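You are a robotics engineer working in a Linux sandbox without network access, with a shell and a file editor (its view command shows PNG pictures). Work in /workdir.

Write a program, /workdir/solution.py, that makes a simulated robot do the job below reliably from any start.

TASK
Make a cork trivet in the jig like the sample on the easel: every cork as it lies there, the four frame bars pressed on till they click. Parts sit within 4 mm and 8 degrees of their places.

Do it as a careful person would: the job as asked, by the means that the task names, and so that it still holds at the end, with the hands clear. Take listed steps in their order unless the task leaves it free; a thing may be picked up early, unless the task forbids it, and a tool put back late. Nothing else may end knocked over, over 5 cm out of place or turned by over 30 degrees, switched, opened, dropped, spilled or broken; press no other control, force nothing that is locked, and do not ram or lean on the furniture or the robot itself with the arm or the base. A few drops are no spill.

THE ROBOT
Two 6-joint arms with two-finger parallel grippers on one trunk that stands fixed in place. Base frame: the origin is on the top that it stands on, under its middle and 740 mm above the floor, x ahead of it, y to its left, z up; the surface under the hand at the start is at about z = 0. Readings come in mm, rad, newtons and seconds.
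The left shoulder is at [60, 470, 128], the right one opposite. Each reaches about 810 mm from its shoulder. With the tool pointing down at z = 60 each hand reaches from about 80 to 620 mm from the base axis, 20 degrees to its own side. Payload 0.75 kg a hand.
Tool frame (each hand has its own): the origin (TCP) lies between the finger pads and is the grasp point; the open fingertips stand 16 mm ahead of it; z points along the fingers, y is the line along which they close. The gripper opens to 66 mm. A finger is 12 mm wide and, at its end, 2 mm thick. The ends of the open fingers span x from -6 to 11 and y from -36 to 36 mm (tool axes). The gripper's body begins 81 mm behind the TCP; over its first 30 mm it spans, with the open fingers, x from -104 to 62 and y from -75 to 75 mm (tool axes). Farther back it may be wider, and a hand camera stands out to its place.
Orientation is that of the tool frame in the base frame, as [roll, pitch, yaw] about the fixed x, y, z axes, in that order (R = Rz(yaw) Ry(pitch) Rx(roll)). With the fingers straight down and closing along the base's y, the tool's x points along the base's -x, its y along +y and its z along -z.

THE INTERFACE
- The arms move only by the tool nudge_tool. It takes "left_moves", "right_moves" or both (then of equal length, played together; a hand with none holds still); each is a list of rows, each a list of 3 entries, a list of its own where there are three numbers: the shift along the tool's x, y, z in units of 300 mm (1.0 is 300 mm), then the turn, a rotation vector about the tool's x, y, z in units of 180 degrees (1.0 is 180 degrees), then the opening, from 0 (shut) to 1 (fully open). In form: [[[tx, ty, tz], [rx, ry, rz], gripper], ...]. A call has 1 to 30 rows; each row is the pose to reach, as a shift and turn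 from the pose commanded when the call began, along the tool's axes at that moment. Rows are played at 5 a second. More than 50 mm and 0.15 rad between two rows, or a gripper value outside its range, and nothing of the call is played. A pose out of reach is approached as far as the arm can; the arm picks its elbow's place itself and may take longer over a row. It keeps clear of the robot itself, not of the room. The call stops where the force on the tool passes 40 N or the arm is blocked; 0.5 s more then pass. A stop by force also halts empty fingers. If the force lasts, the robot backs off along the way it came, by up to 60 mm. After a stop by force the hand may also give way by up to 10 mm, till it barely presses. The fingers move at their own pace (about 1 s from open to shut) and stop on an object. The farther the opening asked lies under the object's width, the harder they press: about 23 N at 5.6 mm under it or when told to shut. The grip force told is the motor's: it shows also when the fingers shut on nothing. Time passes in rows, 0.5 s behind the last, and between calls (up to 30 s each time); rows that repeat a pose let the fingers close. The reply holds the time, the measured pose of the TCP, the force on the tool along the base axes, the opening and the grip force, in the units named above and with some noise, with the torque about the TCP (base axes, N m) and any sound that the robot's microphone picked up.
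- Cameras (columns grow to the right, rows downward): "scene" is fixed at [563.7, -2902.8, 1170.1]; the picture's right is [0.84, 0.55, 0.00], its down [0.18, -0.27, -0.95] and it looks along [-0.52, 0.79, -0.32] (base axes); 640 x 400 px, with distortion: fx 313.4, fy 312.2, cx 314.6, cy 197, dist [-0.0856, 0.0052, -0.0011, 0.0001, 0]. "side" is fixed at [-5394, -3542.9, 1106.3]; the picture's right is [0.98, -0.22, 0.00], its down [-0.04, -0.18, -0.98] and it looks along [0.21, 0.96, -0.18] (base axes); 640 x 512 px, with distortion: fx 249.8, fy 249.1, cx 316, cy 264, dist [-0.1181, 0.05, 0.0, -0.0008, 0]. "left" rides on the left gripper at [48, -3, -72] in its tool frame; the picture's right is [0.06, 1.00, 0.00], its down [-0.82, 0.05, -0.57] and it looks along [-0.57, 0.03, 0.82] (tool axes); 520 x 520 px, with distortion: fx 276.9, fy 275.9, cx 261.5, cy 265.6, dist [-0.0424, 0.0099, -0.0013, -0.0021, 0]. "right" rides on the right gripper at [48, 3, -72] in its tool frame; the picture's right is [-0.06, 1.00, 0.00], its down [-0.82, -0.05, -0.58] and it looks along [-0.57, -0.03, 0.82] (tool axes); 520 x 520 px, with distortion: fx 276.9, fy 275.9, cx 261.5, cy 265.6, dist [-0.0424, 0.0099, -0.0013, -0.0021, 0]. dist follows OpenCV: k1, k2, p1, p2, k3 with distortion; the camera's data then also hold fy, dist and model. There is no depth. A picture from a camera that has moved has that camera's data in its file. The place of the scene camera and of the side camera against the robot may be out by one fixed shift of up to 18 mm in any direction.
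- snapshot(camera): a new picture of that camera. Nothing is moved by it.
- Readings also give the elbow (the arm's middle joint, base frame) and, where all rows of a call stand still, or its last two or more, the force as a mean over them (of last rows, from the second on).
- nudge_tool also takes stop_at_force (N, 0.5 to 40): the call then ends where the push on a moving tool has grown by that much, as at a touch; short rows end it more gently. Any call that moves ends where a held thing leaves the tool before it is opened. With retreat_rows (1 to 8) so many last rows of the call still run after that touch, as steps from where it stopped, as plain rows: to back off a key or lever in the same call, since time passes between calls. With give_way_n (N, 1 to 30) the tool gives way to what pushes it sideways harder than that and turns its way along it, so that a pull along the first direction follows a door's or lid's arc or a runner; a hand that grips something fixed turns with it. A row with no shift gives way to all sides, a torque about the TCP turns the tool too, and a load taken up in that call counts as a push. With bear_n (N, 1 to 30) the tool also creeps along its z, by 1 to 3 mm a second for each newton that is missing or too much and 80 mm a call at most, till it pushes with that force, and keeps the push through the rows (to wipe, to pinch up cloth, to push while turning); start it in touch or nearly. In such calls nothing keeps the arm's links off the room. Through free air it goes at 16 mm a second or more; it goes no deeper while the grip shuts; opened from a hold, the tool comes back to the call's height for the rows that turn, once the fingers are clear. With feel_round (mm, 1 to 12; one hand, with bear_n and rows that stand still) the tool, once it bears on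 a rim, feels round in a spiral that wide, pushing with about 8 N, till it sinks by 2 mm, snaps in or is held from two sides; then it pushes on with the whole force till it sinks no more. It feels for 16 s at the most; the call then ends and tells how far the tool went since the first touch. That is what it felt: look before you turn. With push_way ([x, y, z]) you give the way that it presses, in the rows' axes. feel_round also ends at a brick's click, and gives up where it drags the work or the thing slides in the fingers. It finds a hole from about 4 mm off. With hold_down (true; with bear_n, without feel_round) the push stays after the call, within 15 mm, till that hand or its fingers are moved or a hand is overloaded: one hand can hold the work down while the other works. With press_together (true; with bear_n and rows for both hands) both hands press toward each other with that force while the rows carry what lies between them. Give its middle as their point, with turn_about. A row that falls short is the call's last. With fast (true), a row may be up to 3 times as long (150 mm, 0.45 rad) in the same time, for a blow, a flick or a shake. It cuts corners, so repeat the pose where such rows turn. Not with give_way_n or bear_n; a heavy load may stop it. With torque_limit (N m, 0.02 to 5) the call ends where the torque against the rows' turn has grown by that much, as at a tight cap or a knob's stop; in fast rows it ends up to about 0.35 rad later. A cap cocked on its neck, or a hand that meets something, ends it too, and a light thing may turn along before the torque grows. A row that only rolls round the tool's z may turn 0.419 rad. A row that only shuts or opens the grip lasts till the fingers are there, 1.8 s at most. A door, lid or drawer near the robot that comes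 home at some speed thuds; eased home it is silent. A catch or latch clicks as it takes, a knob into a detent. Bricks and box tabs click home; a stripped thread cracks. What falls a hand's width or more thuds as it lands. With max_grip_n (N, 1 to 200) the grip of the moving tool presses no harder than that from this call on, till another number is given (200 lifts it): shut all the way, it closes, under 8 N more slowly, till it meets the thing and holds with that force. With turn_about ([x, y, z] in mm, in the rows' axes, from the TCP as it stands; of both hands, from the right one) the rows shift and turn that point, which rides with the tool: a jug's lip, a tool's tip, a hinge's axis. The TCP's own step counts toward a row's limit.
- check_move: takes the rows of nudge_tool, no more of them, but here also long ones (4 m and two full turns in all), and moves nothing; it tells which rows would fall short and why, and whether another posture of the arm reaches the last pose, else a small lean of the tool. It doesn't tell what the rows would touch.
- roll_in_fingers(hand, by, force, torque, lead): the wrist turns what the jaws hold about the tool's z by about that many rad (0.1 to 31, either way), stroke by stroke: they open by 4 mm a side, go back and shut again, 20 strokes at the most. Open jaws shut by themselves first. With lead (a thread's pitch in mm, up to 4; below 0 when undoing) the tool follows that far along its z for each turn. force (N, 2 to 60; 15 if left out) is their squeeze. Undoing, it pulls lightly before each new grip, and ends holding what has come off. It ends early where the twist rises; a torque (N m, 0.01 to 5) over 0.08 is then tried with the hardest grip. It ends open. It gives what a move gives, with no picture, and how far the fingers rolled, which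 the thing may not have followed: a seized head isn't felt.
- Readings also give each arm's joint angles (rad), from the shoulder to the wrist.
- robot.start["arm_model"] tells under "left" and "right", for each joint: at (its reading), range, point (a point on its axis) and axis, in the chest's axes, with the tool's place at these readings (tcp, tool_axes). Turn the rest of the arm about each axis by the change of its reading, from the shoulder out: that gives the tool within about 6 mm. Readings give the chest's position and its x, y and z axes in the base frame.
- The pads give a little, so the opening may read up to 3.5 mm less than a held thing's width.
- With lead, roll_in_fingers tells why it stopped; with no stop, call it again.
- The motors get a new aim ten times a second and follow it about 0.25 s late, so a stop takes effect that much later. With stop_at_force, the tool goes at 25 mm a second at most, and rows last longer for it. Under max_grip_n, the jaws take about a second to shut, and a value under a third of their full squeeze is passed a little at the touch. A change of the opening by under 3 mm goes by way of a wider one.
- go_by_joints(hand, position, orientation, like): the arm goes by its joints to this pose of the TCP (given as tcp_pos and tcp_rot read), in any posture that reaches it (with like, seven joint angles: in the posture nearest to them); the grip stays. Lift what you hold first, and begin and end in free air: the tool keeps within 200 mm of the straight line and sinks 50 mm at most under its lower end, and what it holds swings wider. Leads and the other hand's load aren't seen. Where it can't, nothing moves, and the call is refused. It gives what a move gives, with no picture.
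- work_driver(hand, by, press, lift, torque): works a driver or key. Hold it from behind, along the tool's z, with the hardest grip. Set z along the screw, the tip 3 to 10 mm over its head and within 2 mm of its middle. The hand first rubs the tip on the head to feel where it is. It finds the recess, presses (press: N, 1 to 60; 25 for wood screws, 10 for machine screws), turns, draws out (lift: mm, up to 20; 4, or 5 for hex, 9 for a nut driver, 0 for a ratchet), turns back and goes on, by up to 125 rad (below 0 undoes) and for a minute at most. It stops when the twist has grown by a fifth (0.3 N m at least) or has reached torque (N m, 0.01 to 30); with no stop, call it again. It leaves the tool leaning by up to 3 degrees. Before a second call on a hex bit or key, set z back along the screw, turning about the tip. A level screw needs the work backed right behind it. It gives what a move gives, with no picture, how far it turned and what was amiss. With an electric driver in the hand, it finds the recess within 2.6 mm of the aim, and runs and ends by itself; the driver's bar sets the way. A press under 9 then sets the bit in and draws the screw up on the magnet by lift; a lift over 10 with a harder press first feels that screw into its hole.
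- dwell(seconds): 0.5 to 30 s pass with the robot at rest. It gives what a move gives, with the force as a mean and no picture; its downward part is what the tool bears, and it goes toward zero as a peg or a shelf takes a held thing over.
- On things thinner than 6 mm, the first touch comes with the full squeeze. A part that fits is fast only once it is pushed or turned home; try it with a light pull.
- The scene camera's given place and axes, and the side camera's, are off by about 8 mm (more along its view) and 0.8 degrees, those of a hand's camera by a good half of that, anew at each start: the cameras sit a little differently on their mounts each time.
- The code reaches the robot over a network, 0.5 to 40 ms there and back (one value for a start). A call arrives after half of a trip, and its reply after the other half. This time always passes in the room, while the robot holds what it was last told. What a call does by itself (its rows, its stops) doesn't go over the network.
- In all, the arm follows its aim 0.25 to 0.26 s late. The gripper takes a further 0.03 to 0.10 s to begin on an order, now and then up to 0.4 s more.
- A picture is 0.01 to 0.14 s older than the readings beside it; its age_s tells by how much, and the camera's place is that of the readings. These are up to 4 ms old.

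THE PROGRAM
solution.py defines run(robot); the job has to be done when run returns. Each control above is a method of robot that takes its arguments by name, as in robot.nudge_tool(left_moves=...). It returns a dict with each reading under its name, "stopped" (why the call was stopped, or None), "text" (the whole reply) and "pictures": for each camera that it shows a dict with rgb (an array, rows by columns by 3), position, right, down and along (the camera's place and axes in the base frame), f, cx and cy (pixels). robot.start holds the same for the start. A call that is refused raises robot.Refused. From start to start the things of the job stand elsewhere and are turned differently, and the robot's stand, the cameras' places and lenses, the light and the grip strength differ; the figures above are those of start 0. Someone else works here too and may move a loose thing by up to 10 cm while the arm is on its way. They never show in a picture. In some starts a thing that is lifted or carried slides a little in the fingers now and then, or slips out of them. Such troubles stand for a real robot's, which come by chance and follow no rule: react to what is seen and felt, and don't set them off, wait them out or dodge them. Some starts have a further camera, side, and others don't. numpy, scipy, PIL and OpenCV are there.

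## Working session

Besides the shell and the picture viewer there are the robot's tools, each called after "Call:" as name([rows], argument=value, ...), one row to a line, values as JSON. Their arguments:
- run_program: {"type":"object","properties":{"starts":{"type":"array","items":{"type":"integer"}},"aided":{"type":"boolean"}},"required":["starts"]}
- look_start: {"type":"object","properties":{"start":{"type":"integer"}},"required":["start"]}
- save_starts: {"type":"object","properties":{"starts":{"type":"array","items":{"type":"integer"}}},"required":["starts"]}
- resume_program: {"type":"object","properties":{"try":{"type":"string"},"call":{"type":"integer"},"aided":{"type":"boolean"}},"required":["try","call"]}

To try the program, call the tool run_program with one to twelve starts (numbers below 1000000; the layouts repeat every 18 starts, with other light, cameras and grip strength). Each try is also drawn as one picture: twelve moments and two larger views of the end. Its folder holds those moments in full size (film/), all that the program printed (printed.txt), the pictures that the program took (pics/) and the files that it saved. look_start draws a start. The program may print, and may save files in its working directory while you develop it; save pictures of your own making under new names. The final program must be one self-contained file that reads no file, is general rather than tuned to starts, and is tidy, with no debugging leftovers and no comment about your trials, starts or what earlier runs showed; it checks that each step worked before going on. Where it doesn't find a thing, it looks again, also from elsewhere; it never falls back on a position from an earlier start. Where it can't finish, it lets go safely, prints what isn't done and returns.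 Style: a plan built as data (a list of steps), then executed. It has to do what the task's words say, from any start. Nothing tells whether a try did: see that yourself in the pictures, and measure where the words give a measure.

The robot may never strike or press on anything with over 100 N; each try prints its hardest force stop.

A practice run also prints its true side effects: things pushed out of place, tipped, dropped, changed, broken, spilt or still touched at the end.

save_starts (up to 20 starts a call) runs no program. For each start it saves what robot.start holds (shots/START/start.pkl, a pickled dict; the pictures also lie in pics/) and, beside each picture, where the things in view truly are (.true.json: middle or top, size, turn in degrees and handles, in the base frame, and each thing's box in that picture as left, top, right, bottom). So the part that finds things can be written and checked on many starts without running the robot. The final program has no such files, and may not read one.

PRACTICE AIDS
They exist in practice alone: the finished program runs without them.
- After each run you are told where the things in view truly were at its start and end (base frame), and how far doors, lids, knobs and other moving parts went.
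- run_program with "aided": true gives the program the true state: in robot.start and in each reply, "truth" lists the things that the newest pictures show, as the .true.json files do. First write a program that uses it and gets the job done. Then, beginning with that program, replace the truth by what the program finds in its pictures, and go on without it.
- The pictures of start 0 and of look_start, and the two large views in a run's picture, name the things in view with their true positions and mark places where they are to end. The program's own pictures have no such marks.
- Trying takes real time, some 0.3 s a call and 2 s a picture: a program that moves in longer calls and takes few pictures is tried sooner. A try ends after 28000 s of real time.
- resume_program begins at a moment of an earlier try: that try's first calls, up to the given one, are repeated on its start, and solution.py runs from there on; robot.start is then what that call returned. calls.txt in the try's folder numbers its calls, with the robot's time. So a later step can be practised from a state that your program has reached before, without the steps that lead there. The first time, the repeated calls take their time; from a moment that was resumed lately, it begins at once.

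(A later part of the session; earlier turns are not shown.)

```bash
cd /workdir; ls; wc -l src/*.py; cat build.py; cat d5.py
```

```text
a1.py
a2.py
a3.py
a4.py
a5.py
a6.py
a7.py
a8.py
a9.py
bars.pkl
build.py
cols.py
core.py
d1.py
d2.py
d3.py
d3_body.py
d4.py
d5.py
d6.py
devlib.py
e1.py
e2.py
e3.py
e4.py
e5.py
e6.py
ed.py
fallen
kin.py
leads.py
mkstate.py
montage.py
off2.py
offline.py
ortho.py
pegs.pkl
pics
poses12.pkl
poses6.pkl
poses8.pkl
q1.py
q2.py
q3.py
q4.py
q5.py
q6.py
q7.py
q8.py
q9.py
recs.py
runs
scenes.pkl
shots
sm.py
solution.py
src
src_020
src_022
src_old
start0
state_blob.py
strays.pkl
t1.py
t2.py
t3.py
t4.py
t5.py
t6.py
t7.py
u1.py
u2.py
u3.py
u4.py
u5.py
u6.py
u7.py
u8.py
u9.py
v
vis0.py
w1.py
w2.py
w3.py
w4.py
w5.py
w6.py
w7.py
w8.py
w9.py
x1.py
x2.py
x2.sh
x3.py
x4.py
    28 src/dev.py
    80 src/p1_geometry.py
   217 src/p2_arm.py
   180 src/p3_pictures.py
   148 src/p4_board.py
   125 src/p5_room.py
   228 src/p6_search.py
   170 src/p7_closeups.py
    99 src/p7s_strays.py
   174 src/p8_plans.py
   587 src/p9_job.py
  2036 total
import sys,glob
parts=sorted(glob.glob('/workdir/src/p*.py'))
txt=''.join(open(p).read() for p in parts)
if len(sys.argv)>1 and sys.argv[1]=='final':
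    txt=''.join(l for l in txt.splitlines(True) if not l.rstrip().endswith('# dev'))
else:
    open('/workdir/core.py','w').write(txt+'\ndef LOG(*a,**k): pass\ndef NOTE(*a,**k): pass\n')
    txt+='\nmain_run=globals().get("run")\n'+open('/workdir/src/dev.py').read()
    txt+='\n'+(open(sys.argv[1]).read() if len(sys.argv)>1 else 'def dev_main(robot): main_run(robot)\n')
open('/workdir/solution.py','w').write(txt.rstrip()+'\n')
# dev: opens the fingers now and then during a carry, to practise the recovery
def dev_main(robot):
    rng=np.random.default_rng(int(abs(robot.start['left_tcp_pos'][0]*1000+robot.start['right_tcp_pos'][1]*10)))
    job=Job(robot); plain=Arm.send; drops={}
    def send(arm,commands):
        if arm.load is not None and arm.grip==0:
            step=next(s for s in job.plan if s.due)
            for k,c in enumerate(commands):
                over=np.abs(apply(inverse(job.board),c[:3,3])[:2]).max()<110
                hazard=0.004*{'gold':5,'long':1.2,'short':1.2}.get(arm.load.kind,1)*(2 if over else 1)*(c[2,3]>62)*1.5
                if drops.get(step.name,0)<2 and rng.random()<hazard:
                    drops[step.name]=drops.get(step.name,0)+1
                    arm.grip=0; 
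                    if k: plain(arm,commands[:k])
                    arm.grip=(arm.load.width+6)/66; plain(arm,[commands[k]]*4); arm.grip=0; plain(arm,[commands[k]]*5)
                    LOG('DROPPED',arm.load.kind,apply(inverse(job.board),arm.pose[:3,3]))
                    raise Trouble('dropped')
        plain(arm,commands)
    Arm.send=send
    job.execute(); job.finish()
```

```bash
cd /workdir; cat src/p9*.py
```

```text
# ---------------------------------------------------------------------------- the job

MOST_TRIES = 5
ON_PEGS = 12.5                          # a bar less high than this over its seat has the pegs in its holes
ON_ITS_SIDE = 15.7                      # a bar that feels narrower than this is held by its top and bottom


@dataclass(eq=False)
class Step:
    """One thing to do: a method of the job and, for most, a kind of part and its pose on the board."""
    action: str
    name: str
    kind: str = None
    place: np.ndarray = None
    after: "Step" = None                # a step without which this one makes no sense
    done: bool = False
    tries: int = 0

    @property
    def due(self):
        return not self.done and self.tries < MOST_TRIES and (self.after is None or self.after.done)


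def make_plan(colours, bars):
    """The corks, the inner ones last so that the fingers have room; then the frame, the short bars first."""
    quarters, sides = ("far left", "near left", "near right", "far right"), ("far", "left", "near", "right")
    plan = [Step("put", f"laying the {row} cork of the {quarters[k]} quarter", colours[3 * k + n], GROOVES[3 * k + n])
            for n, row in ((1, "middle"), (0, "outer"), (2, "inner")) for k in range(4)]
    plan += [Step("put", "standing the gold-capped cork", "gold", GOLD_PLACE), Step("inspect", "checking the corks")]
    order = sorted(range(4), key=lambda k: bars[k] == "long")
    setting = {k: Step("put", f"setting the {sides[k]} bar on its pegs", bars[k], BAR_PLACES[k]) for k in order}
    plan += setting.values()
    plan += [Step("press", f"pressing the {sides[k]} bar home", bars[k], BAR_PLACES[k], setting[k]) for k in order[::-1]]
    return plan + [Step("inspect", "checking the trivet")]


def sits_well(kind, offset):
    """Whether a cork at this pose, taken from its place, can stay as it is."""
    x, y, z = offset[:3, 3]
    if kind in CORKS:
        return abs(x) < 3 and -1.8 < y < 5.5 and abs(z) < 3 and abs(yaw_of(offset)) < 0.1
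    return np.hypot(x, y) < 3.5 and abs(z) < 4


class Job:
    def __init__(self, robot):
        self.arms = [Arm(robot, side) for side in ("left", "right")]
        self.calibration = Calibration(self.arms)
        self.room = Room(self.arms)
        self.loose = []                 # the parts last seen lying about
        self.planner = Planner(self.room, self.things)
        self.plan = [Step("get_ready", "finding the jig, the sample and the parts")]
        self.active = None              # the arm at work; the other one is parked
        self.table = None               # the table's least and greatest x and y
        self.overview = None
        self.sweep = []                 # places that a search may still look at
        self.mishaps = []               # where the hand was when something went wrong
        self.letdowns = []              # parts that a close look did not bear out, in this try of a step

    @property
    def board(self):
        return self.calibration.board

    @property
    def hidden(self):
        return apply(self.room.easel, EASEL_CORNERS)

    @property
    def clicks(self):
        return sum(arm.clicks for arm in self.arms)

    @property
    def seated(self):
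        """The steps whose parts are on the board."""
        return [step for step in self.plan if step.action == "put" and step.done]

    @property
    def all_clicked(self):
        return 0 < len(self.bars()) <= self.clicks

    def bars(self, *more):
        """The bars on the board, and those of more steps, in the board's frame."""
        return [Part(step.kind, step.place) for step in self.seated + list(more) if step.kind in BARS]

    def things(self):
        """All parts whose places are known."""
        return self.loose + [Part(step.kind, self.board @ step.place) for step in self.seated]

    def off_board(self, part):
        return np.abs(apply(inverse(self.board), part.place)[:2]).max() > BOARD_HALF + 5

    # ------------------------------------------------------------------------ moving and looking

    def park(self, arm):
        self.room.travel(arm, hand_pose((330, arm.outward * 400, 280)))

    def travel(self, arm, pose):
        if self.active not in (None, arm):
            self.park(self.active)
        self.active = arm
        self.room.travel(arm, pose)

    def pictures_from(self, arm, poses):
        """Pictures from those of these poses that the arm can get to."""
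        for pose in poses:
            if pose is not None and self.room.room_at(arm, pose) > 10:
                with suppress(Trouble):
                    arm.grip = 1.0
                    self.travel(arm, pose)
                    yield Picture(arm)

    def pictures_of(self, arm, point, distance, angles):
        """Pictures of a point with the hand at these yaws (towards its own side) and tilts."""
        return self.pictures_from(arm, (self.room.viewpoint(arm, point, distance, [arm.outward * yaw], tilt)
                                        for yaw, tilt in angles))

    def overhead_pictures(self, arm):
        return self.pictures_from(arm, [hand_pose((290, arm.outward * 240, 490), 0, tilt) @ shift(z=215)
                                        for tilt in (0.5, 0.05, -0.4)])

    def arms_for(self, point):
        """Both arms, the one that is handier for this point first."""
        return sorted(self.arms, key=lambda arm: norm(arm.shoulder[:2] - point[:2]) - 150 * (arm is self.active))

    def looks_at(self, point, distance, angles, count):
        """At most this many pictures of a point, by whichever arm can take them."""
        pictures = (picture for arm in self.arms_for(point) for picture in self.pictures_of(arm, point, distance, angles))
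        return itertools.islice(pictures, count)

    # ------------------------------------------------------------------------ getting ready

    def calibrate(self, arm):
        """Looks at the fingers, and at the board from above and from three sides; returns the pictures."""
        pictures = []
        above = [hand_pose((x, arm.outward * y, 270)) for x, y in ((270, 70), (330, 20), (220, 20), (300, 160))]
        for picture in self.pictures_from(arm, above):
            pictures.append(picture)
            if self.calibration.see_fingers(picture) & self.calibration.see_board(picture):
                break
        if not self.calibration.sightings_by(arm):
            raise Trouble("the board is not to be seen")
        angles = ((-1.5, 0), (-0.7, -0.2), (0.9, 0.1), (0.3, -0.2), (-1.1, 0.2), (0, 0.2), (-2.0, 0))
        for picture in self.pictures_of(arm, self.board[:3, 3], 278, angles):
            pictures.append(picture)
            if self.calibration.see_board(picture) and self.calibration.sightings_by(arm) >= 4:
                return pictures
        raise Trouble("the board is seen from too few sides")

    def get_ready(self, step):
        """Calibrates both arms, maps the table, reads the sample and draws up the rest of the plan."""
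        for arm in self.arms:
            with suppress(Trouble):
                arm.slide(raised(arm.pose, max(0, 280 - arm.pose[2, 3])), 30)
            self.park(arm)
        pictures, close = [], []
        for arm in self.arms:
            pictures += self.overhead_pictures(arm)
            self.calibration.see_fingers(pictures[-2])
            pictures += self.calibrate(arm)
        self.room.easel = find_easel(pictures)
        edges, self.room.walls = find_table(pictures, self.board[:2, 3], self.hidden)
        far, left, right = edges[0][1], edges[1][1], -edges[2][1]
        self.table = (-80, right + 20), (far, left)
        self.sweep = 2 * [np.array([x, y, 0]) for y in np.linspace(right + 150, left - 130, 5) for x in (far - 130, far / 2 - 40, 70)]
        for arm in self.arms[::-1]:
            for picture in self.pictures_of(arm, self.board[:3, 3], 105, ((-0.2, 0.1), (-1.5, 0.1))):
                self.calibration.see_board(picture)
                close.append(picture)
        self.room.easel = find_easel(pictures)
        self.take_stock(pictures)
        self.plan += make_plan(self.read_colours(pictures), read_pegs(close, self.board))
        LOG("plan", "".join(step.kind[0] for step in self.plan if step.kind), self.board[:2, 3], self.room.easel[:2, 3])  # dev

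    def read_colours(self, pictures):
        """The sample's colours; while any is in doubt, the hands look at it from before its face."""
        middle = sample_frame(self.room.easel)[:3, 3]
        angles = [(yaw + np.pi, tilt) for tilt in (0, 0.3) for yaw in (0.4, -0.4)] + [(0, -0.9), (0.4, -0.9)]
        more = self.looks_at(middle, 220, angles, 12)
        while None in (colours := read_sample(pictures, self.room.easel)):
            pictures = pictures + [next(more, None)]
            if pictures[-1] is None:
                raise Trouble("the sample cannot be made out")
        return colours

    # ------------------------------------------------------------------------ keeping track of the parts

    def note(self, view):
        """Notes the parts that a view shows off the board, in place of those noted there before."""
        parts = [part for part in find_parts(view, PATTERNS, 0.48) if self.off_board(part)]
        for part in parts:
            letdowns = sum(other.kind == part.kind and norm((other.place - part.place)[:2]) < 10 for other in self.letdowns)
            part.score = min(part.score, LIKELY) if letdowns else part.score
            known = [other for other in self.loose if other.overlaps(part)]
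            if letdowns < 2 and (part.score > LIKELY or all(other.score < part.score for other in known)):
                self.loose[:] = [other for other in self.loose if other not in known] + [part]
        LOG("  noted", " ".join(f"{p.kind[0]}({p.place[0]:.0f},{p.place[1]:.0f}){100 * p.score:.0f}" for p in parts))  # dev

    def take_stock(self, pictures):
        self.overview = TopView(pictures, *self.table, 3, self.hidden)
        self.note(self.overview)

    def view_around(self, picture, point, reach):
        return TopView([picture], point[:2] - reach, point[:2] + reach, 2.0, self.hidden)

    def missing(self, kind):
        """Whether more parts of this kind are still needed than are known to lie about."""
        needed = sum(step.action == "put" and step.kind == kind and not step.done for step in self.plan)
        return needed > sum(part.kind == kind and part.score > LIKELY for part in self.loose)

    def note_strays(self, pictures, point, kinds):
        """Notes fallen parts round a point, of those kinds that are missing."""
        view = TopView(pictures, point[:2] - 160, point[:2] + 160, 2.0, self.hidden)
        for kind in filter(self.missing, kinds):
            known = [part for part in self.things() if part.score > LIKELY]
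            NOTE("strays", kind=kind, q=[p.q for p in pictures], errors=[a.errors.copy() for a in self.arms], point=point, known=[(p.kind, p.pose) for p in known])  # dev
            stray = (find_stray_bar if kind in BARS else find_stray_cork)(view, kind, known)
            if stray is not None:
                self.loose[:] = [part for part in self.loose if part.score > LIKELY or not part.overlaps(stray)] + [stray]
                LOG("  stray", kind, stray.place)  # dev

    def audit(self):
        """Looks over the board, and notes which parts sit in their places and which corks lie astray."""
        middle = self.board[:3, 3]
        angles = ((-0.2, 0.1), (-1.7, 0.1), (1.3, 0.1), (-0.9, 0.1), (0.6, 0.1))
        pictures = list(self.looks_at(middle, 130, angles, 3))
        steps = [step for step in self.plan if step.action == "put" and not (step.kind in BARS and self.all_clicked)]
        unseen = [step for step in steps if not self.check(step, pictures)]
        for step in steps:
            step.done |= step not in unseen
        self.loose[:] = [part for part in self.loose if part.rough or not part.astray]
        self.note_strays(pictures, middle, CORKS + ("gold",))
        doubtful = [step for step in unseen if step.done]
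        if doubtful and not any(part.astray for part in self.loose):      # a stray part may hide others
            for step in doubtful:
                step.done = self.check(step, self.closer_looks(step))
            self.note_strays(pictures, middle, CORKS + ("gold",))
        LOG("  audit", len(self.seated), len(doubtful))  # dev

    def look_at(self, point):
        """Looks at a place from up to four sides, for as long as a part is missing."""
        angles = [(yaw, tilt) for tilt in (-0.15, -0.5) for yaw in (-1.6, 0, 1.6, np.pi)]
        pictures = []
        for picture in self.looks_at(point * [1, 1, 0], 220, angles, 4):
            pictures.append(picture)
            self.note(self.view_around(picture, point, 220))
            if not any(map(self.missing, PATTERNS)):
                return
        self.note_strays(pictures, point, BARS)

    def search(self):
        """Looks bit by bit: where things went wrong, at the whole table from above, at the board, then closer."""
        for point in self.mishaps[::-1][:2]:
            yield self.look_at(point)
        yield self.take_stock([picture for arm in self.arms for picture in self.overhead_pictures(arm)])
        yield self.look_at(self.board[:3, 3])
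        yield self.audit()
        while self.sweep:
            yield self.look_at(self.sweep.pop())

    def candidate(self, kind, goal):
        """The nearest part of this kind that is known; where none is, it is searched for."""
        for _ in itertools.chain([None], self.search()):
            parts = [part for part in self.loose if part.kind == kind]
            if parts:
                return min(parts, key=lambda part: (not part.astray, part.score <= LIKELY, norm(part.place - goal[:3, 3])))
        raise Trouble("no such part is to be found")

    def free_spots(self, kind):
        """Poses on the table with room for such a part and the fingers."""
        view, (x, y, z) = self.overview, HALF_SIZE[kind]
        free = view.map("table", (0,)) > 0.6
        for part in self.loose:
            free &= ~part.covers(view.places, 0)
        room = cv2.distanceTransform(free.astype(np.uint8), cv2.DIST_L2, 3) * view.step
        outline = box_points(np.linspace(-x, x, 5), [-y, y], [0])
        spots = [planar(*place, z) for place in box_points(range(60, 520, 24), range(-400, 401, 24), np.arange(6) * np.pi / 6)]
        gaps = view.at(room, np.array([apply(spot, outline) for spot in spots])).min(1)
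        return [spot for spot, gap in zip(spots, gaps) if gap > 24]

    # ------------------------------------------------------------------------ taking

    def sight(self, picture, part):
        """The exact pose of a part that should lie about here, or None."""
        view = self.view_around(picture, part.place, max(HALF_SIZE[part.kind]) + 45)
        guesses = [part]
        for guess in find_parts(view, [part.kind], 0.4):
            if norm((guess.place - part.place)[:2]) < 20 and not part.astray:
< truncated lines 288-290 >
... for guess in guesses)
        return next((pose for pose in poses if pose is not None), None)

    def approach(self, kind, goal):
        """Brings a hand over a part of this kind, following it if it was moved; returns the move for it."""
        for _ in range(8):
            part = self.candidate(kind, goal)
            move = self.planner.first_move(part, goal, self.free_spots)
            if move is None:
                self.loose.remove(part)
                self.letdowns.append(part)
                continue
            LOG("  move", move.arm.side, move.cost, move.final, part.place, part.score)  # dev
            move.arm.grip = 1.0
            self.travel(move.arm, raised(move.taking, HOVER))
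            if part.rough:
                return move
            picture = Picture(move.arm)
            NOTE("hover", kind=kind, guess=part.pose, errors=move.arm.errors.copy(), board=self.board)  # dev
            pose = self.sight(picture, part)
            if pose is None:
                self.loose.remove(part)
                self.letdowns.append(part)
                self.mishaps.append(part.place)
                self.planner.failures.append((move.arm, move.taking))
                self.note(self.view_around(picture, part.place, 170))
                continue
            turned = angle_between(pose, part.pose) > 0.2
            part.pose, part.score = pose, 1.0
            if not turned and self.planner.effort_to_take(move.arm, part, move.taking) < move.cost + 1.5:
                return move
            LOG("  replan", turned, self.planner.effort_to_take(move.arm, part, move.taking))  # dev
        raise Trouble("no such part could be got at")

    def take(self, move):
        arm, part = move.arm, move.part
        arm.grip = part.opening / FULL_OPENING
        arm.settle(raised(move.taking, 24), 1.5, 12)
        pose = measure_lying(Picture(arm), part)
        NOTE("near", kind=part.kind, guess=part.pose, errors=arm.errors.copy(), board=self.board)  # dev
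        if pose is None or norm((pose - part.pose)[:2, 3]) > 6:
            raise Trouble("the part is not where it was")
        part.pose = pose
        if arm.settle(move.taking, 1.3, 5) > 4:
            raise Trouble("the fingers do not get down to the part")
        arm.set_opening(0)
        LOG("  gripped", arm.opening, (arm.pose - move.taking)[:3, 3])  # dev
        if not -4.5 < arm.opening - part.width < 1.5:
            raise Trouble("the fingers have not closed on the part as they should")
        self.loose.remove(part)
        arm.load = Part(part.kind, move.held)
        arm.slide(raised(move.taking, HOVER), 10)
        if part.kind in BARS:
            self.see_load(arm, Picture(arm))

    def retrieve(self, move):
        """Takes up a fallen bar, feels which way up it is, and lays it on the table: flat, if the hand can tip it."""
        arm, part = move.arm, move.part
        self.loose.remove(part)
        arm.set_opening(part.opening)
        arm.settle(raised(move.taking, 24), 1.5, 12)
        arm.slide(raised(move.taking, -1.5), 5, learn=False)
        arm.set_opening(0)
        LOG("  grabbed", arm.opening, (arm.pose - move.taking)[:3, 3])  # dev
        if not 12 < arm.opening < 26:
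            raise Trouble("the fingers have not closed on the fallen bar")
        arm.load = Part(part.kind, shift(z=(arm.pose - move.taking)[2, 3]) @ move.held)
        arm.slide(raised(move.taking, HOVER), 10)
        on_side = arm.opening < ON_ITS_SIDE
        tipped = self.planner.tipping_spot(arm, self.free_spots(part.kind)) if on_side else None
        LOG("  tipping", on_side, tipped is not None and tipped[:3, 3])  # dev
        self.lay_down(arm, move.goal if tipped is None else tipped, on_side and tipped is None)

    # ------------------------------------------------------------------------ putting

    def see_load(self, arm, picture):
        """Checks that the hand still has its part, and notes how that lies in the fingers now."""
        NOTE("held", kind=arm.load.kind, guess=arm.load.pose, errors=arm.errors.copy(), board=self.board)  # dev
        if arm.opening < arm.load.width - 6:
            raise Trouble("the part has slipped out of the fingers")
        pose = measure_held(picture, arm.load)
        if pose is not None:
            arm.load.pose = pose

    def aim(self, move, board=None):
        """The hand's pose with its part at the goal, and the board's pose, as the camera sees them now."""
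        picture = Picture(move.arm)
        self.see_load(move.arm, picture)
        if board is None:
            board = measure_board(picture, self.board, self.bars())
        else:
            board = measure_board(picture, board, self.bars(), 0.3)
        return board @ inverse(self.board) @ move.goal @ inverse(move.arm.load.pose), board

    def let_go(self, arm):
        """Opens just enough to free the part, draws the fingers up past it and opens wide."""
        width, arm.load = arm.load.width, None
        arm.set_opening(width + 5)
        across = arm.pose[:3, 1]
        clear = shift(*22 * unit([0, 0, 1] - across[2] * across)) @ arm.pose
        arm.slide(clear, 5)
        arm.grip = 1.0
        arm.slide(raised(clear, HOVER - 22), 10)
        arm.set_opening(FULL_OPENING)

    def lay_down(self, arm, spot, on_side=False):
        """Lays the held part on the table."""
        self.travel(arm, raised(spot @ inverse(arm.load.pose), HOVER))
        self.see_load(arm, Picture(arm))
        kind, hand = arm.load.kind, spot @ inverse(arm.load.pose)
        arm.settle(raised(hand, 15), 2.5, 10)
        arm.slide(hand, 4)
        self.loose.append(Part(kind, planar(*spot[:2, 3], yaw_of(spot), HALF_SIZE[kind][2]), astray=on_side))
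        self.let_go(arm)

    def seat_cork(self, move, place):
        """Lowers a cork into its groove, or the gold-capped one into its hollow."""
        arm = move.arm
        self.travel(arm, raised(move.goal @ inverse(arm.load.pose), HOVER))
        hand, board = self.aim(move)
        arm.settle(raised(hand, 26), 1.5, 10)
        hand, board = self.aim(move, board)
        if arm.load.kind in CORKS:      # a little out from the groove's end wall
            hand = shift(*1.1 * (board @ place)[:3, 1]) @ hand
        arm.settle(raised(hand, 24), 0.7)
        arm.slide(raised(hand, 0.5 if arm.load.kind in CORKS else 3), 4)
        LOG("  down", (arm.pose - hand)[:3, 3])  # dev
        if (arm.pose - hand)[2, 3] > 8:
            raise Trouble("the cork does not go down into its place")

    def seat_bar(self, move, place):
        """Brings a bar in from outside, past the corks' ends, and lowers it till the pegs are in its holes."""
        arm, hand, out = move.arm, move.goal @ inverse(move.arm.load.pose), (self.board @ place)[:3, 1]

        def beside(outward, height):
            return shift(*outward * out) @ raised(hand, height)

        self.travel(arm, raised(hand, HOVER))
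        for bias in (0.2, 0.2, 0.9, -0.5, 0.2, 0.2):
            arm.slide(beside(-18, 42), 10)      # from here the bar does not hide the board's rim
            hand, board = self.aim(move)
            arm.slide(beside(6, 40), 10)
            arm.settle(beside(6, 21), 1.5, 8)
            hand, board = self.aim(move, board)
            arm.settle(beside(bias, 20), 0.5, 2)
            arm.slide(beside(bias, 11), 3, learn=False)
            LOG("  down", (inverse(board @ place) @ arm.pose @ arm.load.pose)[:3, 3], arm.reading[arm.side + "_ft_force"])  # dev
            if (arm.pose - hand)[2, 3] < 13.5:
                arm.slide(beside(bias, 9), 3, learn=False)
                self.see_load(arm, Picture(arm))
                height = apply(inverse(board) @ arm.pose @ arm.load.pose, holes(arm.load.kind))[:, 2].max() - BAR_TOP
                LOG("  bar at", to_twist(inverse(board @ place) @ arm.pose @ arm.load.pose), height)  # dev
                if height < ON_PEGS:
                    return
            arm.slide(beside(bias, 40), 6, learn=False)
        raise Trouble("the bar does not go onto its pegs")

    def check(self, step, pictures):
        """Whether the pictures show the step's cork sitting well, or both pegs in the holes of its bar."""
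        pegs = np.zeros(2, bool)
        for picture in pictures:
            place = measure_board(picture, self.board, self.bars(step)) @ step.place
            NOTE("seated", kind=step.kind, guess=place, errors=picture.arm.errors.copy(), board=self.board)  # dev
            if step.kind in BARS:
                pegs |= pegs_showing(picture, step.kind, place)
                if pegs.all():
                    return True
            elif (pose := measure_seated(picture, step.kind, place)) is not None:
                LOG("  sits", step.name, to_twist(inverse(place) @ pose))  # dev
                if sits_well(step.kind, inverse(place) @ pose):
                    return True
        return False

    def closer_looks(self, step):
        return self.looks_at((self.board @ step.place)[:3, 3], 80, [(yaw, 0.1) for yaw in (-0.2, -1.7, 1.3, -0.9)], 3)

    def put(self, step):
        """Fetches a part and seats it, by way of the table if no one grip will do."""
        for _ in range(6):
            move = self.approach(step.kind, self.board @ step.place)
            try:
                if move.part.rough:
                    self.retrieve(move)
                    if norm(move.part.place - self.board[:3, 3]) < 170:
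                        self.inspect(step)
                    continue
                self.take(move)
                if move.final:
                    (self.seat_bar if step.kind in BARS else self.seat_cork)(move, step.place)
                    self.let_go(move.arm)
                    break
                self.lay_down(move.arm, move.goal)
            except Trouble:
                self.planner.failures.append((move.arm, move.arm.pose))
                raise
        else:
            raise Trouble("the part cannot be brought within reach")
        if not self.check(step, itertools.chain([Picture(move.arm)], self.closer_looks(step))):
            raise Trouble("the part is not seen sitting in its place")

    def press(self, step):
        """Presses on a bar with shut fingers until it clicks: in its middle, or on later tries beside that."""
        if self.all_clicked:
            return
        along = (0, 0, -0.6, 0.6, 0)[step.tries - 1] * PEG_PLACE[step.kind]
        arm, top = self.planner.pressing(apply(self.board @ step.place, [along, 0, 8]), self.active)
        arm.grip, clicks = 1.0, self.clicks
        self.travel(arm, raised(top, HOVER))
        top = measure_board(Picture(arm), self.board, self.bars()) @ inverse(self.board) @ top
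        arm.set_opening(0)
        arm.settle(raised(top, 19), 1.5)
        arm.slide(raised(top, 5), 4, learn=False)
        LOG("  touch", (arm.pose - top)[:3, 3])  # dev
        if (arm.pose - top)[2, 3] > 10.5:
            raise Trouble("the bar stands too high to be on its pegs")
        for depth in (8, 16):
            path = arm.line(raised(top, -depth), 5)
            arm.follow(path + path[-1:], learn=False)
            LOG("  press", depth, (arm.pose - top)[:3, 3], arm.reading[arm.side + "_ft_force"], self.clicks)  # dev
            if self.clicks > clicks:
                break
        arm.slide(raised(top, HOVER), 8, learn=False)

    def inspect(self, step):
        """Checks all that is on the board; what does not sit well, or has not clicked, is to be done again."""
        finished = [other for other in self.plan if other.done]
        self.audit()
        for other in finished:
            if other.action == "press" and not self.all_clicked:
                other.done = False
        faults = [other.name for other in finished if not other.done]
        if faults:
            raise Trouble("to be done again: " + ", ".join(faults))

    # ------------------------------------------------------------------------ running the plan

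    def recover(self, step):
        """Gets the working hand clear, lays what it still holds on the table, and looks at what has happened."""
        arm = self.active
        point = arm.pose[:3, 3] * [1, 1, 0]
        self.mishaps.append(point)
        if arm.load is not None and arm.opening < arm.load.width - 6:
            arm.load = None
        if arm.load is None and arm.grip == 0 and arm.opening > 3:
            with suppress(Trouble):
                arm.set_opening(arm.opening + 6)
        with suppress(Trouble):
            arm.slide(raised(arm.pose, max(0, 20 + HOVER - arm.pose[2, 3])), 8, learn=False)
        if arm.load is not None:
            self.lay_down(arm, self.planner.nearest_spot(arm, self.free_spots(arm.load.kind)))
        if step.kind is not None:
            if self.missing(step.kind):
                self.look_at(point)
            if self.missing(step.kind) or norm(point - self.board[:3, 3]) < 200:
                self.audit()

    def execute(self):
        while step := next((step for step in self.plan if step.due), None):
            step.tries += 1
            self.letdowns.clear()
            LOG("STEP", step.name, step.kind)  # dev
            NOTE("state", **self.dump())  # dev
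            try:
                getattr(self, step.action)(step)
                step.done = True
            except Trouble as trouble:
                print(f"Trouble with {step.name}: {trouble}.")
                LOG("TROUBLE", trouble)  # dev
                for _ in range(3):
                    with suppress(Trouble):
                        self.recover(step)
                        break

    def dump(self):  # dev
        return dict(errors=[a.errors.copy() for a in self.arms], band=[a.band.copy() for a in self.arms], board=self.board,  # dev
                    easel=self.room.easel, walls=self.room.walls, table=self.table, active=self.active and self.active.side,  # dev
                    loose=[(p.kind, p.pose, p.score) for p in self.loose], plan=[{**vars(s), "after": None} for s in self.plan],  # dev
                    commands=[a.command for a in self.arms], colours=[a.table_colours[-8:] for a in self.arms], mishaps=list(self.mishaps),  # dev
                    clicks=self.clicks, grips=[a.grip for a in self.arms])  # dev

    def finish(self):
        """Leaves both hands empty and clear, and tells what is not done."""
        for arm in self.arms:
            with suppress(Trouble):
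                if arm.load is not None:
                    arm.slide(raised(arm.pose, HALF_SIZE[arm.load.kind][2] + 5 - apply(arm.pose, arm.load.place)[2]), 5)
                    self.let_go(arm)
            with suppress(Trouble):
                arm.grip = 1.0
                self.park(arm)
        undone = [step.name for step in self.plan if not step.done]
        print("Not done: " + "; ".join(undone) + "." if undone else "The trivet is finished.")


def run(robot):
    job = Job(robot)
    job.execute()
    job.finish()
```

```bash
cd /workdir; sed -n 283,293p src/p9*.py; cat src/p8*.py src/p7s*.py
```

```text
        """The exact pose of a part that should lie about here, or None."""
        view = self.view_around(picture, part.place, max(HALF_SIZE[part.kind]) + 45)
        guesses = [part]
        for guess in find_parts(view, [part.kind], 0.4):
            if norm((guess.place - part.place)[:2]) < 20 and not part.astray:
                yaw = yaw_of(part.pose) + wrap(yaw_of(guess.pose) - yaw_of(part.pose), np.pi) * (part.kind != "gold")
                guesses.insert(-1, Part(part.kind, planar(*guess.place[:2], yaw, part.place[2])))
        poses = (measure_lying(picture, guess) for guess in guesses)
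        return next((pose for pose in poses if pose is not None), None)

    def approach(self, kind, goal):
# ---------------------------------------------------------------------------- choosing grips

HOVER = 48.0
TILTS = (0, 0.15, -0.15, 0.3, -0.3, 0.45, -0.45, 0.6, -0.6)
LEANS = (0, 0.12, -0.12, 0.24, -0.24, 0.36, -0.36)
HALF_TURNS = (np.eye(4), turn(z=np.pi))
# A bar is held near its top and off its middle, where a cork's round side leaves room for a finger.
BAR_GRIP = shift(-30, 0, -0.5)
TIPPING = 0.83                          # leant this far, a bar that lay on its side falls flat
AWKWARD = 2.0


@dataclass
class Move:
    """How one arm takes a part to a goal."""
    cost: float
    arm: Arm
    part: Part
    grip: np.ndarray                    # the fingertips' pose on the part as it lies
    held: np.ndarray                    # the part's pose in the fingers once they are shut
    goal: np.ndarray
    final: bool

    @property
    def taking(self):
        return self.part.pose @ self.grip


def alike(kind, pose, turns):
    """The poses in which a part looks the same as in this one."""
    rolls = TILTS if kind in CORKS else (0,)
    return [pose @ spin @ turn(y=roll) for spin in turns for roll in rolls]


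def ways_to_lie(kind, pose):
    return alike(kind, pose, [turn(z=k * np.pi / 6) for k in range(12)] if kind == "gold" else HALF_TURNS)


def ways_to_sit(kind, pose):
    return alike(kind, pose, QUARTERS if kind == "gold" else HALF_TURNS if kind in CORKS else HALF_TURNS[:1])


@cache
def grips(kind):
    """The fingertips' poses in a part's frame. In the last of a bar's, the camera sees only a part of it."""
    if kind in CORKS:
        return [DOWN @ shift(z=3)]
    places = [shift(z=4)] if kind == "gold" else [BAR_GRIP @ half for half in HALF_TURNS]
    return [place @ DOWN @ turn(y=tilt) for place in places for tilt in TILTS]


def angle_between(a, b):
    return norm(to_twist(inverse(a) @ b)[3:])


class Planner:
    """Finds the arm and the grip for a move, and a spot to stop at where one move will not do.

    Ways to take or to put a part are dicts: for an arm and the number of a grip, they give
    the least effort and the hand's pose that has it.
    """

    def __init__(self, room, things):
        self.room, self.things = room, things
        self.failures = []              # the arms and poses at which something went wrong

    def effort(self, arm, pose, opening, floor=TALLEST_PART):
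        """How awkward it is to come down on this pose of the hand; infinite where it cannot be done."""
        room = self.room.room_at(arm, pose, 0.02, opening, floor)
        if room > 6:
            room = min(room, self.room.room_at(arm, raised(pose, HOVER), 0.02))
        if room <= 6:
            return np.inf
        q = arm.joints_for(pose)
        failures = sum(arm is other and norm((pose - failed)[:2, 3]) < 20 and angle_between(pose, failed) < 0.25
                       for other, failed in self.failures)
        return 4 * (1 + pose[2, 2]) + max(0, 1 - room / 25) + 1.5 * max(0, 1 - q[2]) + 0.03 * abs(q[5]) + 0.7 * failures

    def effort_to_take(self, arm, part, hand):
        """The effort of a pose at which the open fingers must also miss the table and the other parts."""
        hand = raised(hand, max(0, HALF_SIZE[part.kind][2] - part.place[2]))    # the arm's errors can make it seem sunk
        fingers = apply(hand, box_points([-5, 5], [-part.opening / 2 - 2, part.opening / 2 + 2], [0]))
        effort = self.effort(arm, hand, part.opening) if fingers[:, 2].min() > 1.5 else np.inf
        if np.isfinite(effort):
            depths = [(other.place[2] + HALF_SIZE[other.kind][2] - fingers[:, 2]) * other.covers(fingers, 1)
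                      for other in self.things() if other is not part and norm(other.place - hand[:3, 3]) < 110]
            effort += 0.4 * np.max(depths, initial=0)
        return effort

    def takes(self, part, keys, leans=LEANS):
        """The ways to take a part. Where the hand must lean sideways, the pads square the part up."""
        ways, holds = {}, grips(part.kind)
        for (arm, k), lean in itertools.product(keys, leans):
            if ways.get((arm, k), [np.inf])[0] > 0.5 + 3 * abs(lean):
                for pose in ways_to_lie(part.kind, part.pose):
                    hand = pose @ holds[k] @ turn(x=lean)
                    effort = self.effort_to_take(arm, part, hand) + 3 * abs(lean)
                    if effort < ways.get((arm, k), [np.inf])[0]:
                        ways[arm, k] = effort, hand
        return ways

    def puts(self, kind, poses, keys):
        ways, holds = {}, grips(kind)
        for (arm, k), pose in itertools.product(keys, poses):
            effort = self.effort(arm, pose @ holds[k], Part(kind, pose).opening) + 0.6 * (k >= len(TILTS))
            if effort < ways.get((arm, k), [np.inf])[0]:
                ways[arm, k] = effort, pose @ holds[k]
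        return ways

    @staticmethod
    def join(part, takes, puts, final):
        """The best move from these ways to take and to put, or None."""
        moves = []
        for arm, k in [key for key in takes if key in puts]:
            (to_take, taking), (to_put, putting), held = takes[arm, k], puts[arm, k], inverse(grips(part.kind)[k])
            moves.append(Move(to_take + to_put * (1.5 if final else 1), arm, part, inverse(part.pose) @ taking, held, putting @ held, final))
        return min(moves, key=lambda move: move.cost, default=None)

    def first_move(self, part, goal, free_spots):
        """The move that takes a part to its goal or, failing that, to a spot from which it can get there."""
        kind = part.kind
        keys = list(itertools.product(self.room.arms, range(len(grips(kind)))))
        puts = self.puts(kind, ways_to_sit(kind, goal), keys)
        move = None if part.rough else self.join(part, self.takes(part, puts, LEANS[:3]), puts, True)
        if move is not None and move.cost < AWKWARD:
            return move
        takes = self.takes(part, keys)

        def awkwardness(spot):
            reach = [min(abs(norm(arm.shoulder[:2] - spot[:2, 3]) - 420) for arm, _ in ways) for ways in (takes, puts)]
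            return 3 * max(reach) + norm(spot[:2, 3] - part.place[:2]) + norm(spot[:2, 3] - goal[:2, 3])

        options = [] if move is None else [(move.cost - 1.0, move)]
        for spot in sorted(free_spots(kind), key=awkwardness)[:400] if takes and puts else []:
            there = Part(kind, spot)
            onward = self.join(there, self.takes(there, puts, [0]), puts, True)
            first = onward and self.join(part, takes, self.puts(kind, alike(kind, spot, HALF_TURNS), takes), False)
            if first:
                options.append((first.cost + onward.cost, first))
            if len(options) >= 8:
                break
        return min(options, key=lambda option: option[0], default=(0, None))[1]

    def nearest_spot(self, arm, spots):
        """The nearest of these spots at which the arm can lay down its load as it holds it."""
        for spot in sorted(spots, key=lambda spot: norm((spot - arm.pose)[:2, 3])):
            for pose in alike(arm.load.kind, spot, HALF_TURNS):
                if self.effort(arm, pose @ inverse(arm.load.pose), FULL_OPENING) < AWKWARD:
                    return pose
        raise Trouble("there is no room to lay the part down")

    def tipping_spot(self, arm, spots):
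        """The nearest pose at these spots in which the arm can stand its bar on an edge, or None."""
        for spot in sorted(spots, key=lambda spot: norm((spot - arm.pose)[:2, 3]))[:600]:
            for half, lean in itertools.product(HALF_TURNS, (TIPPING, -TIPPING)):
                pose = raised(spot, 3) @ half @ turn(x=lean)
                hand = pose @ inverse(arm.load.pose)
                body = apply(hand, BODY_POINTS)
                if self.effort(arm, hand, arm.load.opening, 8) < AWKWARD + 1.5 and not any(
                        other.covers(body[body[:, 2] < TALLEST_PART + 5], 30).any() for other in self.things()):
                    return pose
        return None

    def pressing(self, point, active):
        """The arm and the pose with which to press on a point."""
        poses = [hand_pose(point, k * np.pi / 6, tilt) for k in range(12) for tilt in TILTS[:5]]
        costs = {(arm, k): self.effort(arm, pose, 0) + (0.1 * angle_between(arm.pose, pose) if arm is active else 1)
                 for arm in self.room.arms for k, pose in enumerate(poses)}
        arm, k = min(costs, key=costs.get)
        if np.isinf(costs[arm, k]):
            raise Trouble("neither arm can press there")
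        return arm, poses[k]


# ---------------------------------------------------------------------------- parts that have fallen

def stray_pattern(kind, z):
    """How a cork with its middle at this height looks from above, whatever lies round it."""
    if kind == "gold":
        return [(1, "gold", (z + 11,), ring(0, 10))]
    body, rings = strips((0, 7), (0, 13)), strips((0, 5), (CORK_RING - 0.5, CORK_RING + 0.5))
    return [(0.5, kind, (z + 11,), body), (0.7, "dark", (z + 11,), rings), (-0.7, "dark", (z + 11,), body)]


def find_stray_cork(view, kind, known):
    """A cork of this kind in a view, at any height, that is not among the known parts; or None."""
    yaws = [0.0] if kind == "gold" else np.radians(np.arange(0, 180, 6))
    hits = [Part(kind, raised(pose, z), score, True) for z in range(int(HALF_SIZE[kind][2]), 46, 5)
            for score, pose in view.search(stray_pattern(kind, z), yaws, 0.55)]
    for hit in sorted(hits, key=lambda hit: -hit.score)[:40]:
        if any(other.kind == kind and norm(other.place - hit.place) < 10 for other in known):
            continue
        poses = [pose for picture in view.pictures if (pose := measure_lying(picture, hit, ((0, 0),))) is not None]
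        for a, b in itertools.combinations(poses, 2):
            if norm((a - b)[:3, 3]) < 4 and all(norm(other.place - a[:3, 3]) > 10 for other in known):
                return Part(kind, a, astray=True)
    return None


def bar_layers(picture, seen):
    """For each pixel: its brightness, its hue, how brown it is and whether it may be used."""
    red, green, blue = np.moveaxis(picture.rgb + 5, -1, 0)
    g, b = green / red, blue / green
    brown = np.clip(np.min([0.82 - g, g - 0.42, 0.97 - b, b - 0.45], axis=0) / 0.07, 0, 1)
    return np.dstack([np.log(red), np.log(g ** 3 * b), brown, seen]).astype(np.float32)


def bar_likeness(layers, half, guesses):
    """How well pictures bear out bars at rows of x, y, z, yaw and pitch, however rolled.

    Seven stretches of each are marked for being evenly brown and standing out on both sides,
    and its two ends for standing out.
    """
    def step(a, b):
        return np.minimum(np.abs(a - b)[..., :2].sum(-1) / 0.35, 1)

    middle, yaw, pitch = guesses[:, :3], guesses[:, 3], guesses[:, 4]
    axis = np.c_[np.cos(yaw) * np.cos(pitch), np.sin(yaw) * np.cos(pitch), np.sin(pitch)]
    stations = np.r_[-half - 7, 1 - half, np.linspace(7 - half, half - 7, 7), half - 1, half + 7]
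    along, across = np.meshgrid(stations / half, np.array([-14, -11, -7, -4, 4, 7, 11, 14]) / 14, indexing="ij")
    corners = list(itertools.product((-1, 1), repeat=2))
    blend = np.stack([(1 + a * along) * (1 + b * across) / 4 for a, b in corners], -1).astype(np.float32)
    total = weights = 0
    for picture, layer in layers:
        side = unit(np.cross(axis, picture.pose[:3, 3] - middle))
        pixels = picture.project(np.stack([middle + a * half * axis + b * 14 * side for a, b in corners], 1))
        patch = sample(layer, blend @ pixels[:, None].astype(np.float32))
        body, spine = patch[:, 2:-2], patch[:, :, 3:5]
        sides = np.minimum(*(step(flank[:, :, :2], flank[:, :, 2:4]).mean(-1) for flank in (body, body[:, :, ::-1])))
        uneven = step(spine[:, 2:-2], spine[:, np.r_[3:9, 7]]).mean(-1)
        ends = step(spine[:, [0, -1]], spine[:, [2, -3]]).mean(-1) * spine[..., 2][:, [1, -2]].mean(-1)
        seen = spine[..., 3].min(-1)[:, np.r_[2:9, 0, 10]]
        total = total + seen * np.c_[body[:, :, 2:6, 2].mean(-1) * (0.3 + 0.7 * sides) - 0.25 * uneven, ends]
        weights = weights + seen
    return (total + 0.4 * np.maximum(2 - weights, 0)) / np.maximum(weights, 2)


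def find_stray_bar(view, kind, known):
    """A bar of this kind in a view, lying in any way, that is not among the known parts; or None.

    Random guesses are marked, and the best are varied by less and less.
    """
    half, dice = HALF_SIZE[kind][0], np.random.default_rng(len(known))
    layers = [(picture, bar_layers(picture, seen)) for picture, seen in zip(view.pictures, view.seen)]

    def scores(rows, strictness):
        rows[:, 2] = np.maximum(rows[:, 2], 8)
        rows[:, 4] = np.clip(rows[:, 4], (7 - rows[:, 2]) / half, (rows[:, 2] - 7) / half)
        taken = sum(other.covers(rows[:, :3], 3) & (np.abs(wrap(rows[:, 3] - yaw_of(other.pose), np.pi)) < 0.15)
                    & (rows[:, 2] < other.place[2] + 10) for other in known if other.kind in BARS)
        marks = np.vstack([bar_likeness(layers, half, some) for some in np.array_split(rows, len(rows) // 2000 + 1)])
        return (1 - strictness) * marks.mean(1) + strictness * marks.min(1) - taken

    def scatter(rows, spread, count):
        rows = np.repeat(rows[:, None], count, axis=1)
        along, across, up, yaw, pitch = np.moveaxis(dice.normal(size=rows.shape) * [16, 4, 6, 0.07, 0.12], -1, 0)
        way = (along + 1j * across) * np.exp(1j * rows[..., 3])
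        rows[:, 1:] += spread * np.stack([way.real, way.imag, up + along * rows[..., 4], yaw, pitch], -1)[:, 1:]
        return rows

    guesses = dice.uniform([*view.places[0, 0, :2], -4, 0, -0.5], [*view.places[-1, -1, :2], 44, np.pi, 0.5], (100000, 5))
    marks = scores(guesses, 0)
    for count, spread in ((1000, 1), (500, 0.8), (250, 0.6), (120, 0.45), (60, 0.3), (30, 0.2), (20, 0.15)):
        tries = scatter(guesses[np.argsort(-marks)[:count]], spread, 20)
        marks = scores(tries.reshape(-1, 5), 0.4 * (spread < 0.5)).reshape(count, 20)
        guesses, marks = tries[np.arange(count), marks.argmax(1)], marks.max(1)
    cloud = scatter(guesses[[marks.argmax()]], 0.5, 4000)[0]
    weights = np.exp(40 * scores(cloud, 0))
    x, y, z, yaw, pitch = weights @ cloud / weights.sum()
    LOG("  stray bar", kind, marks.max(), np.array([x, y, z, yaw, pitch]))  # dev
    return Part(kind, planar(x, y, yaw, z) @ turn(y=-pitch), marks.max(), True) if marks.max() > 0.74 else None
```

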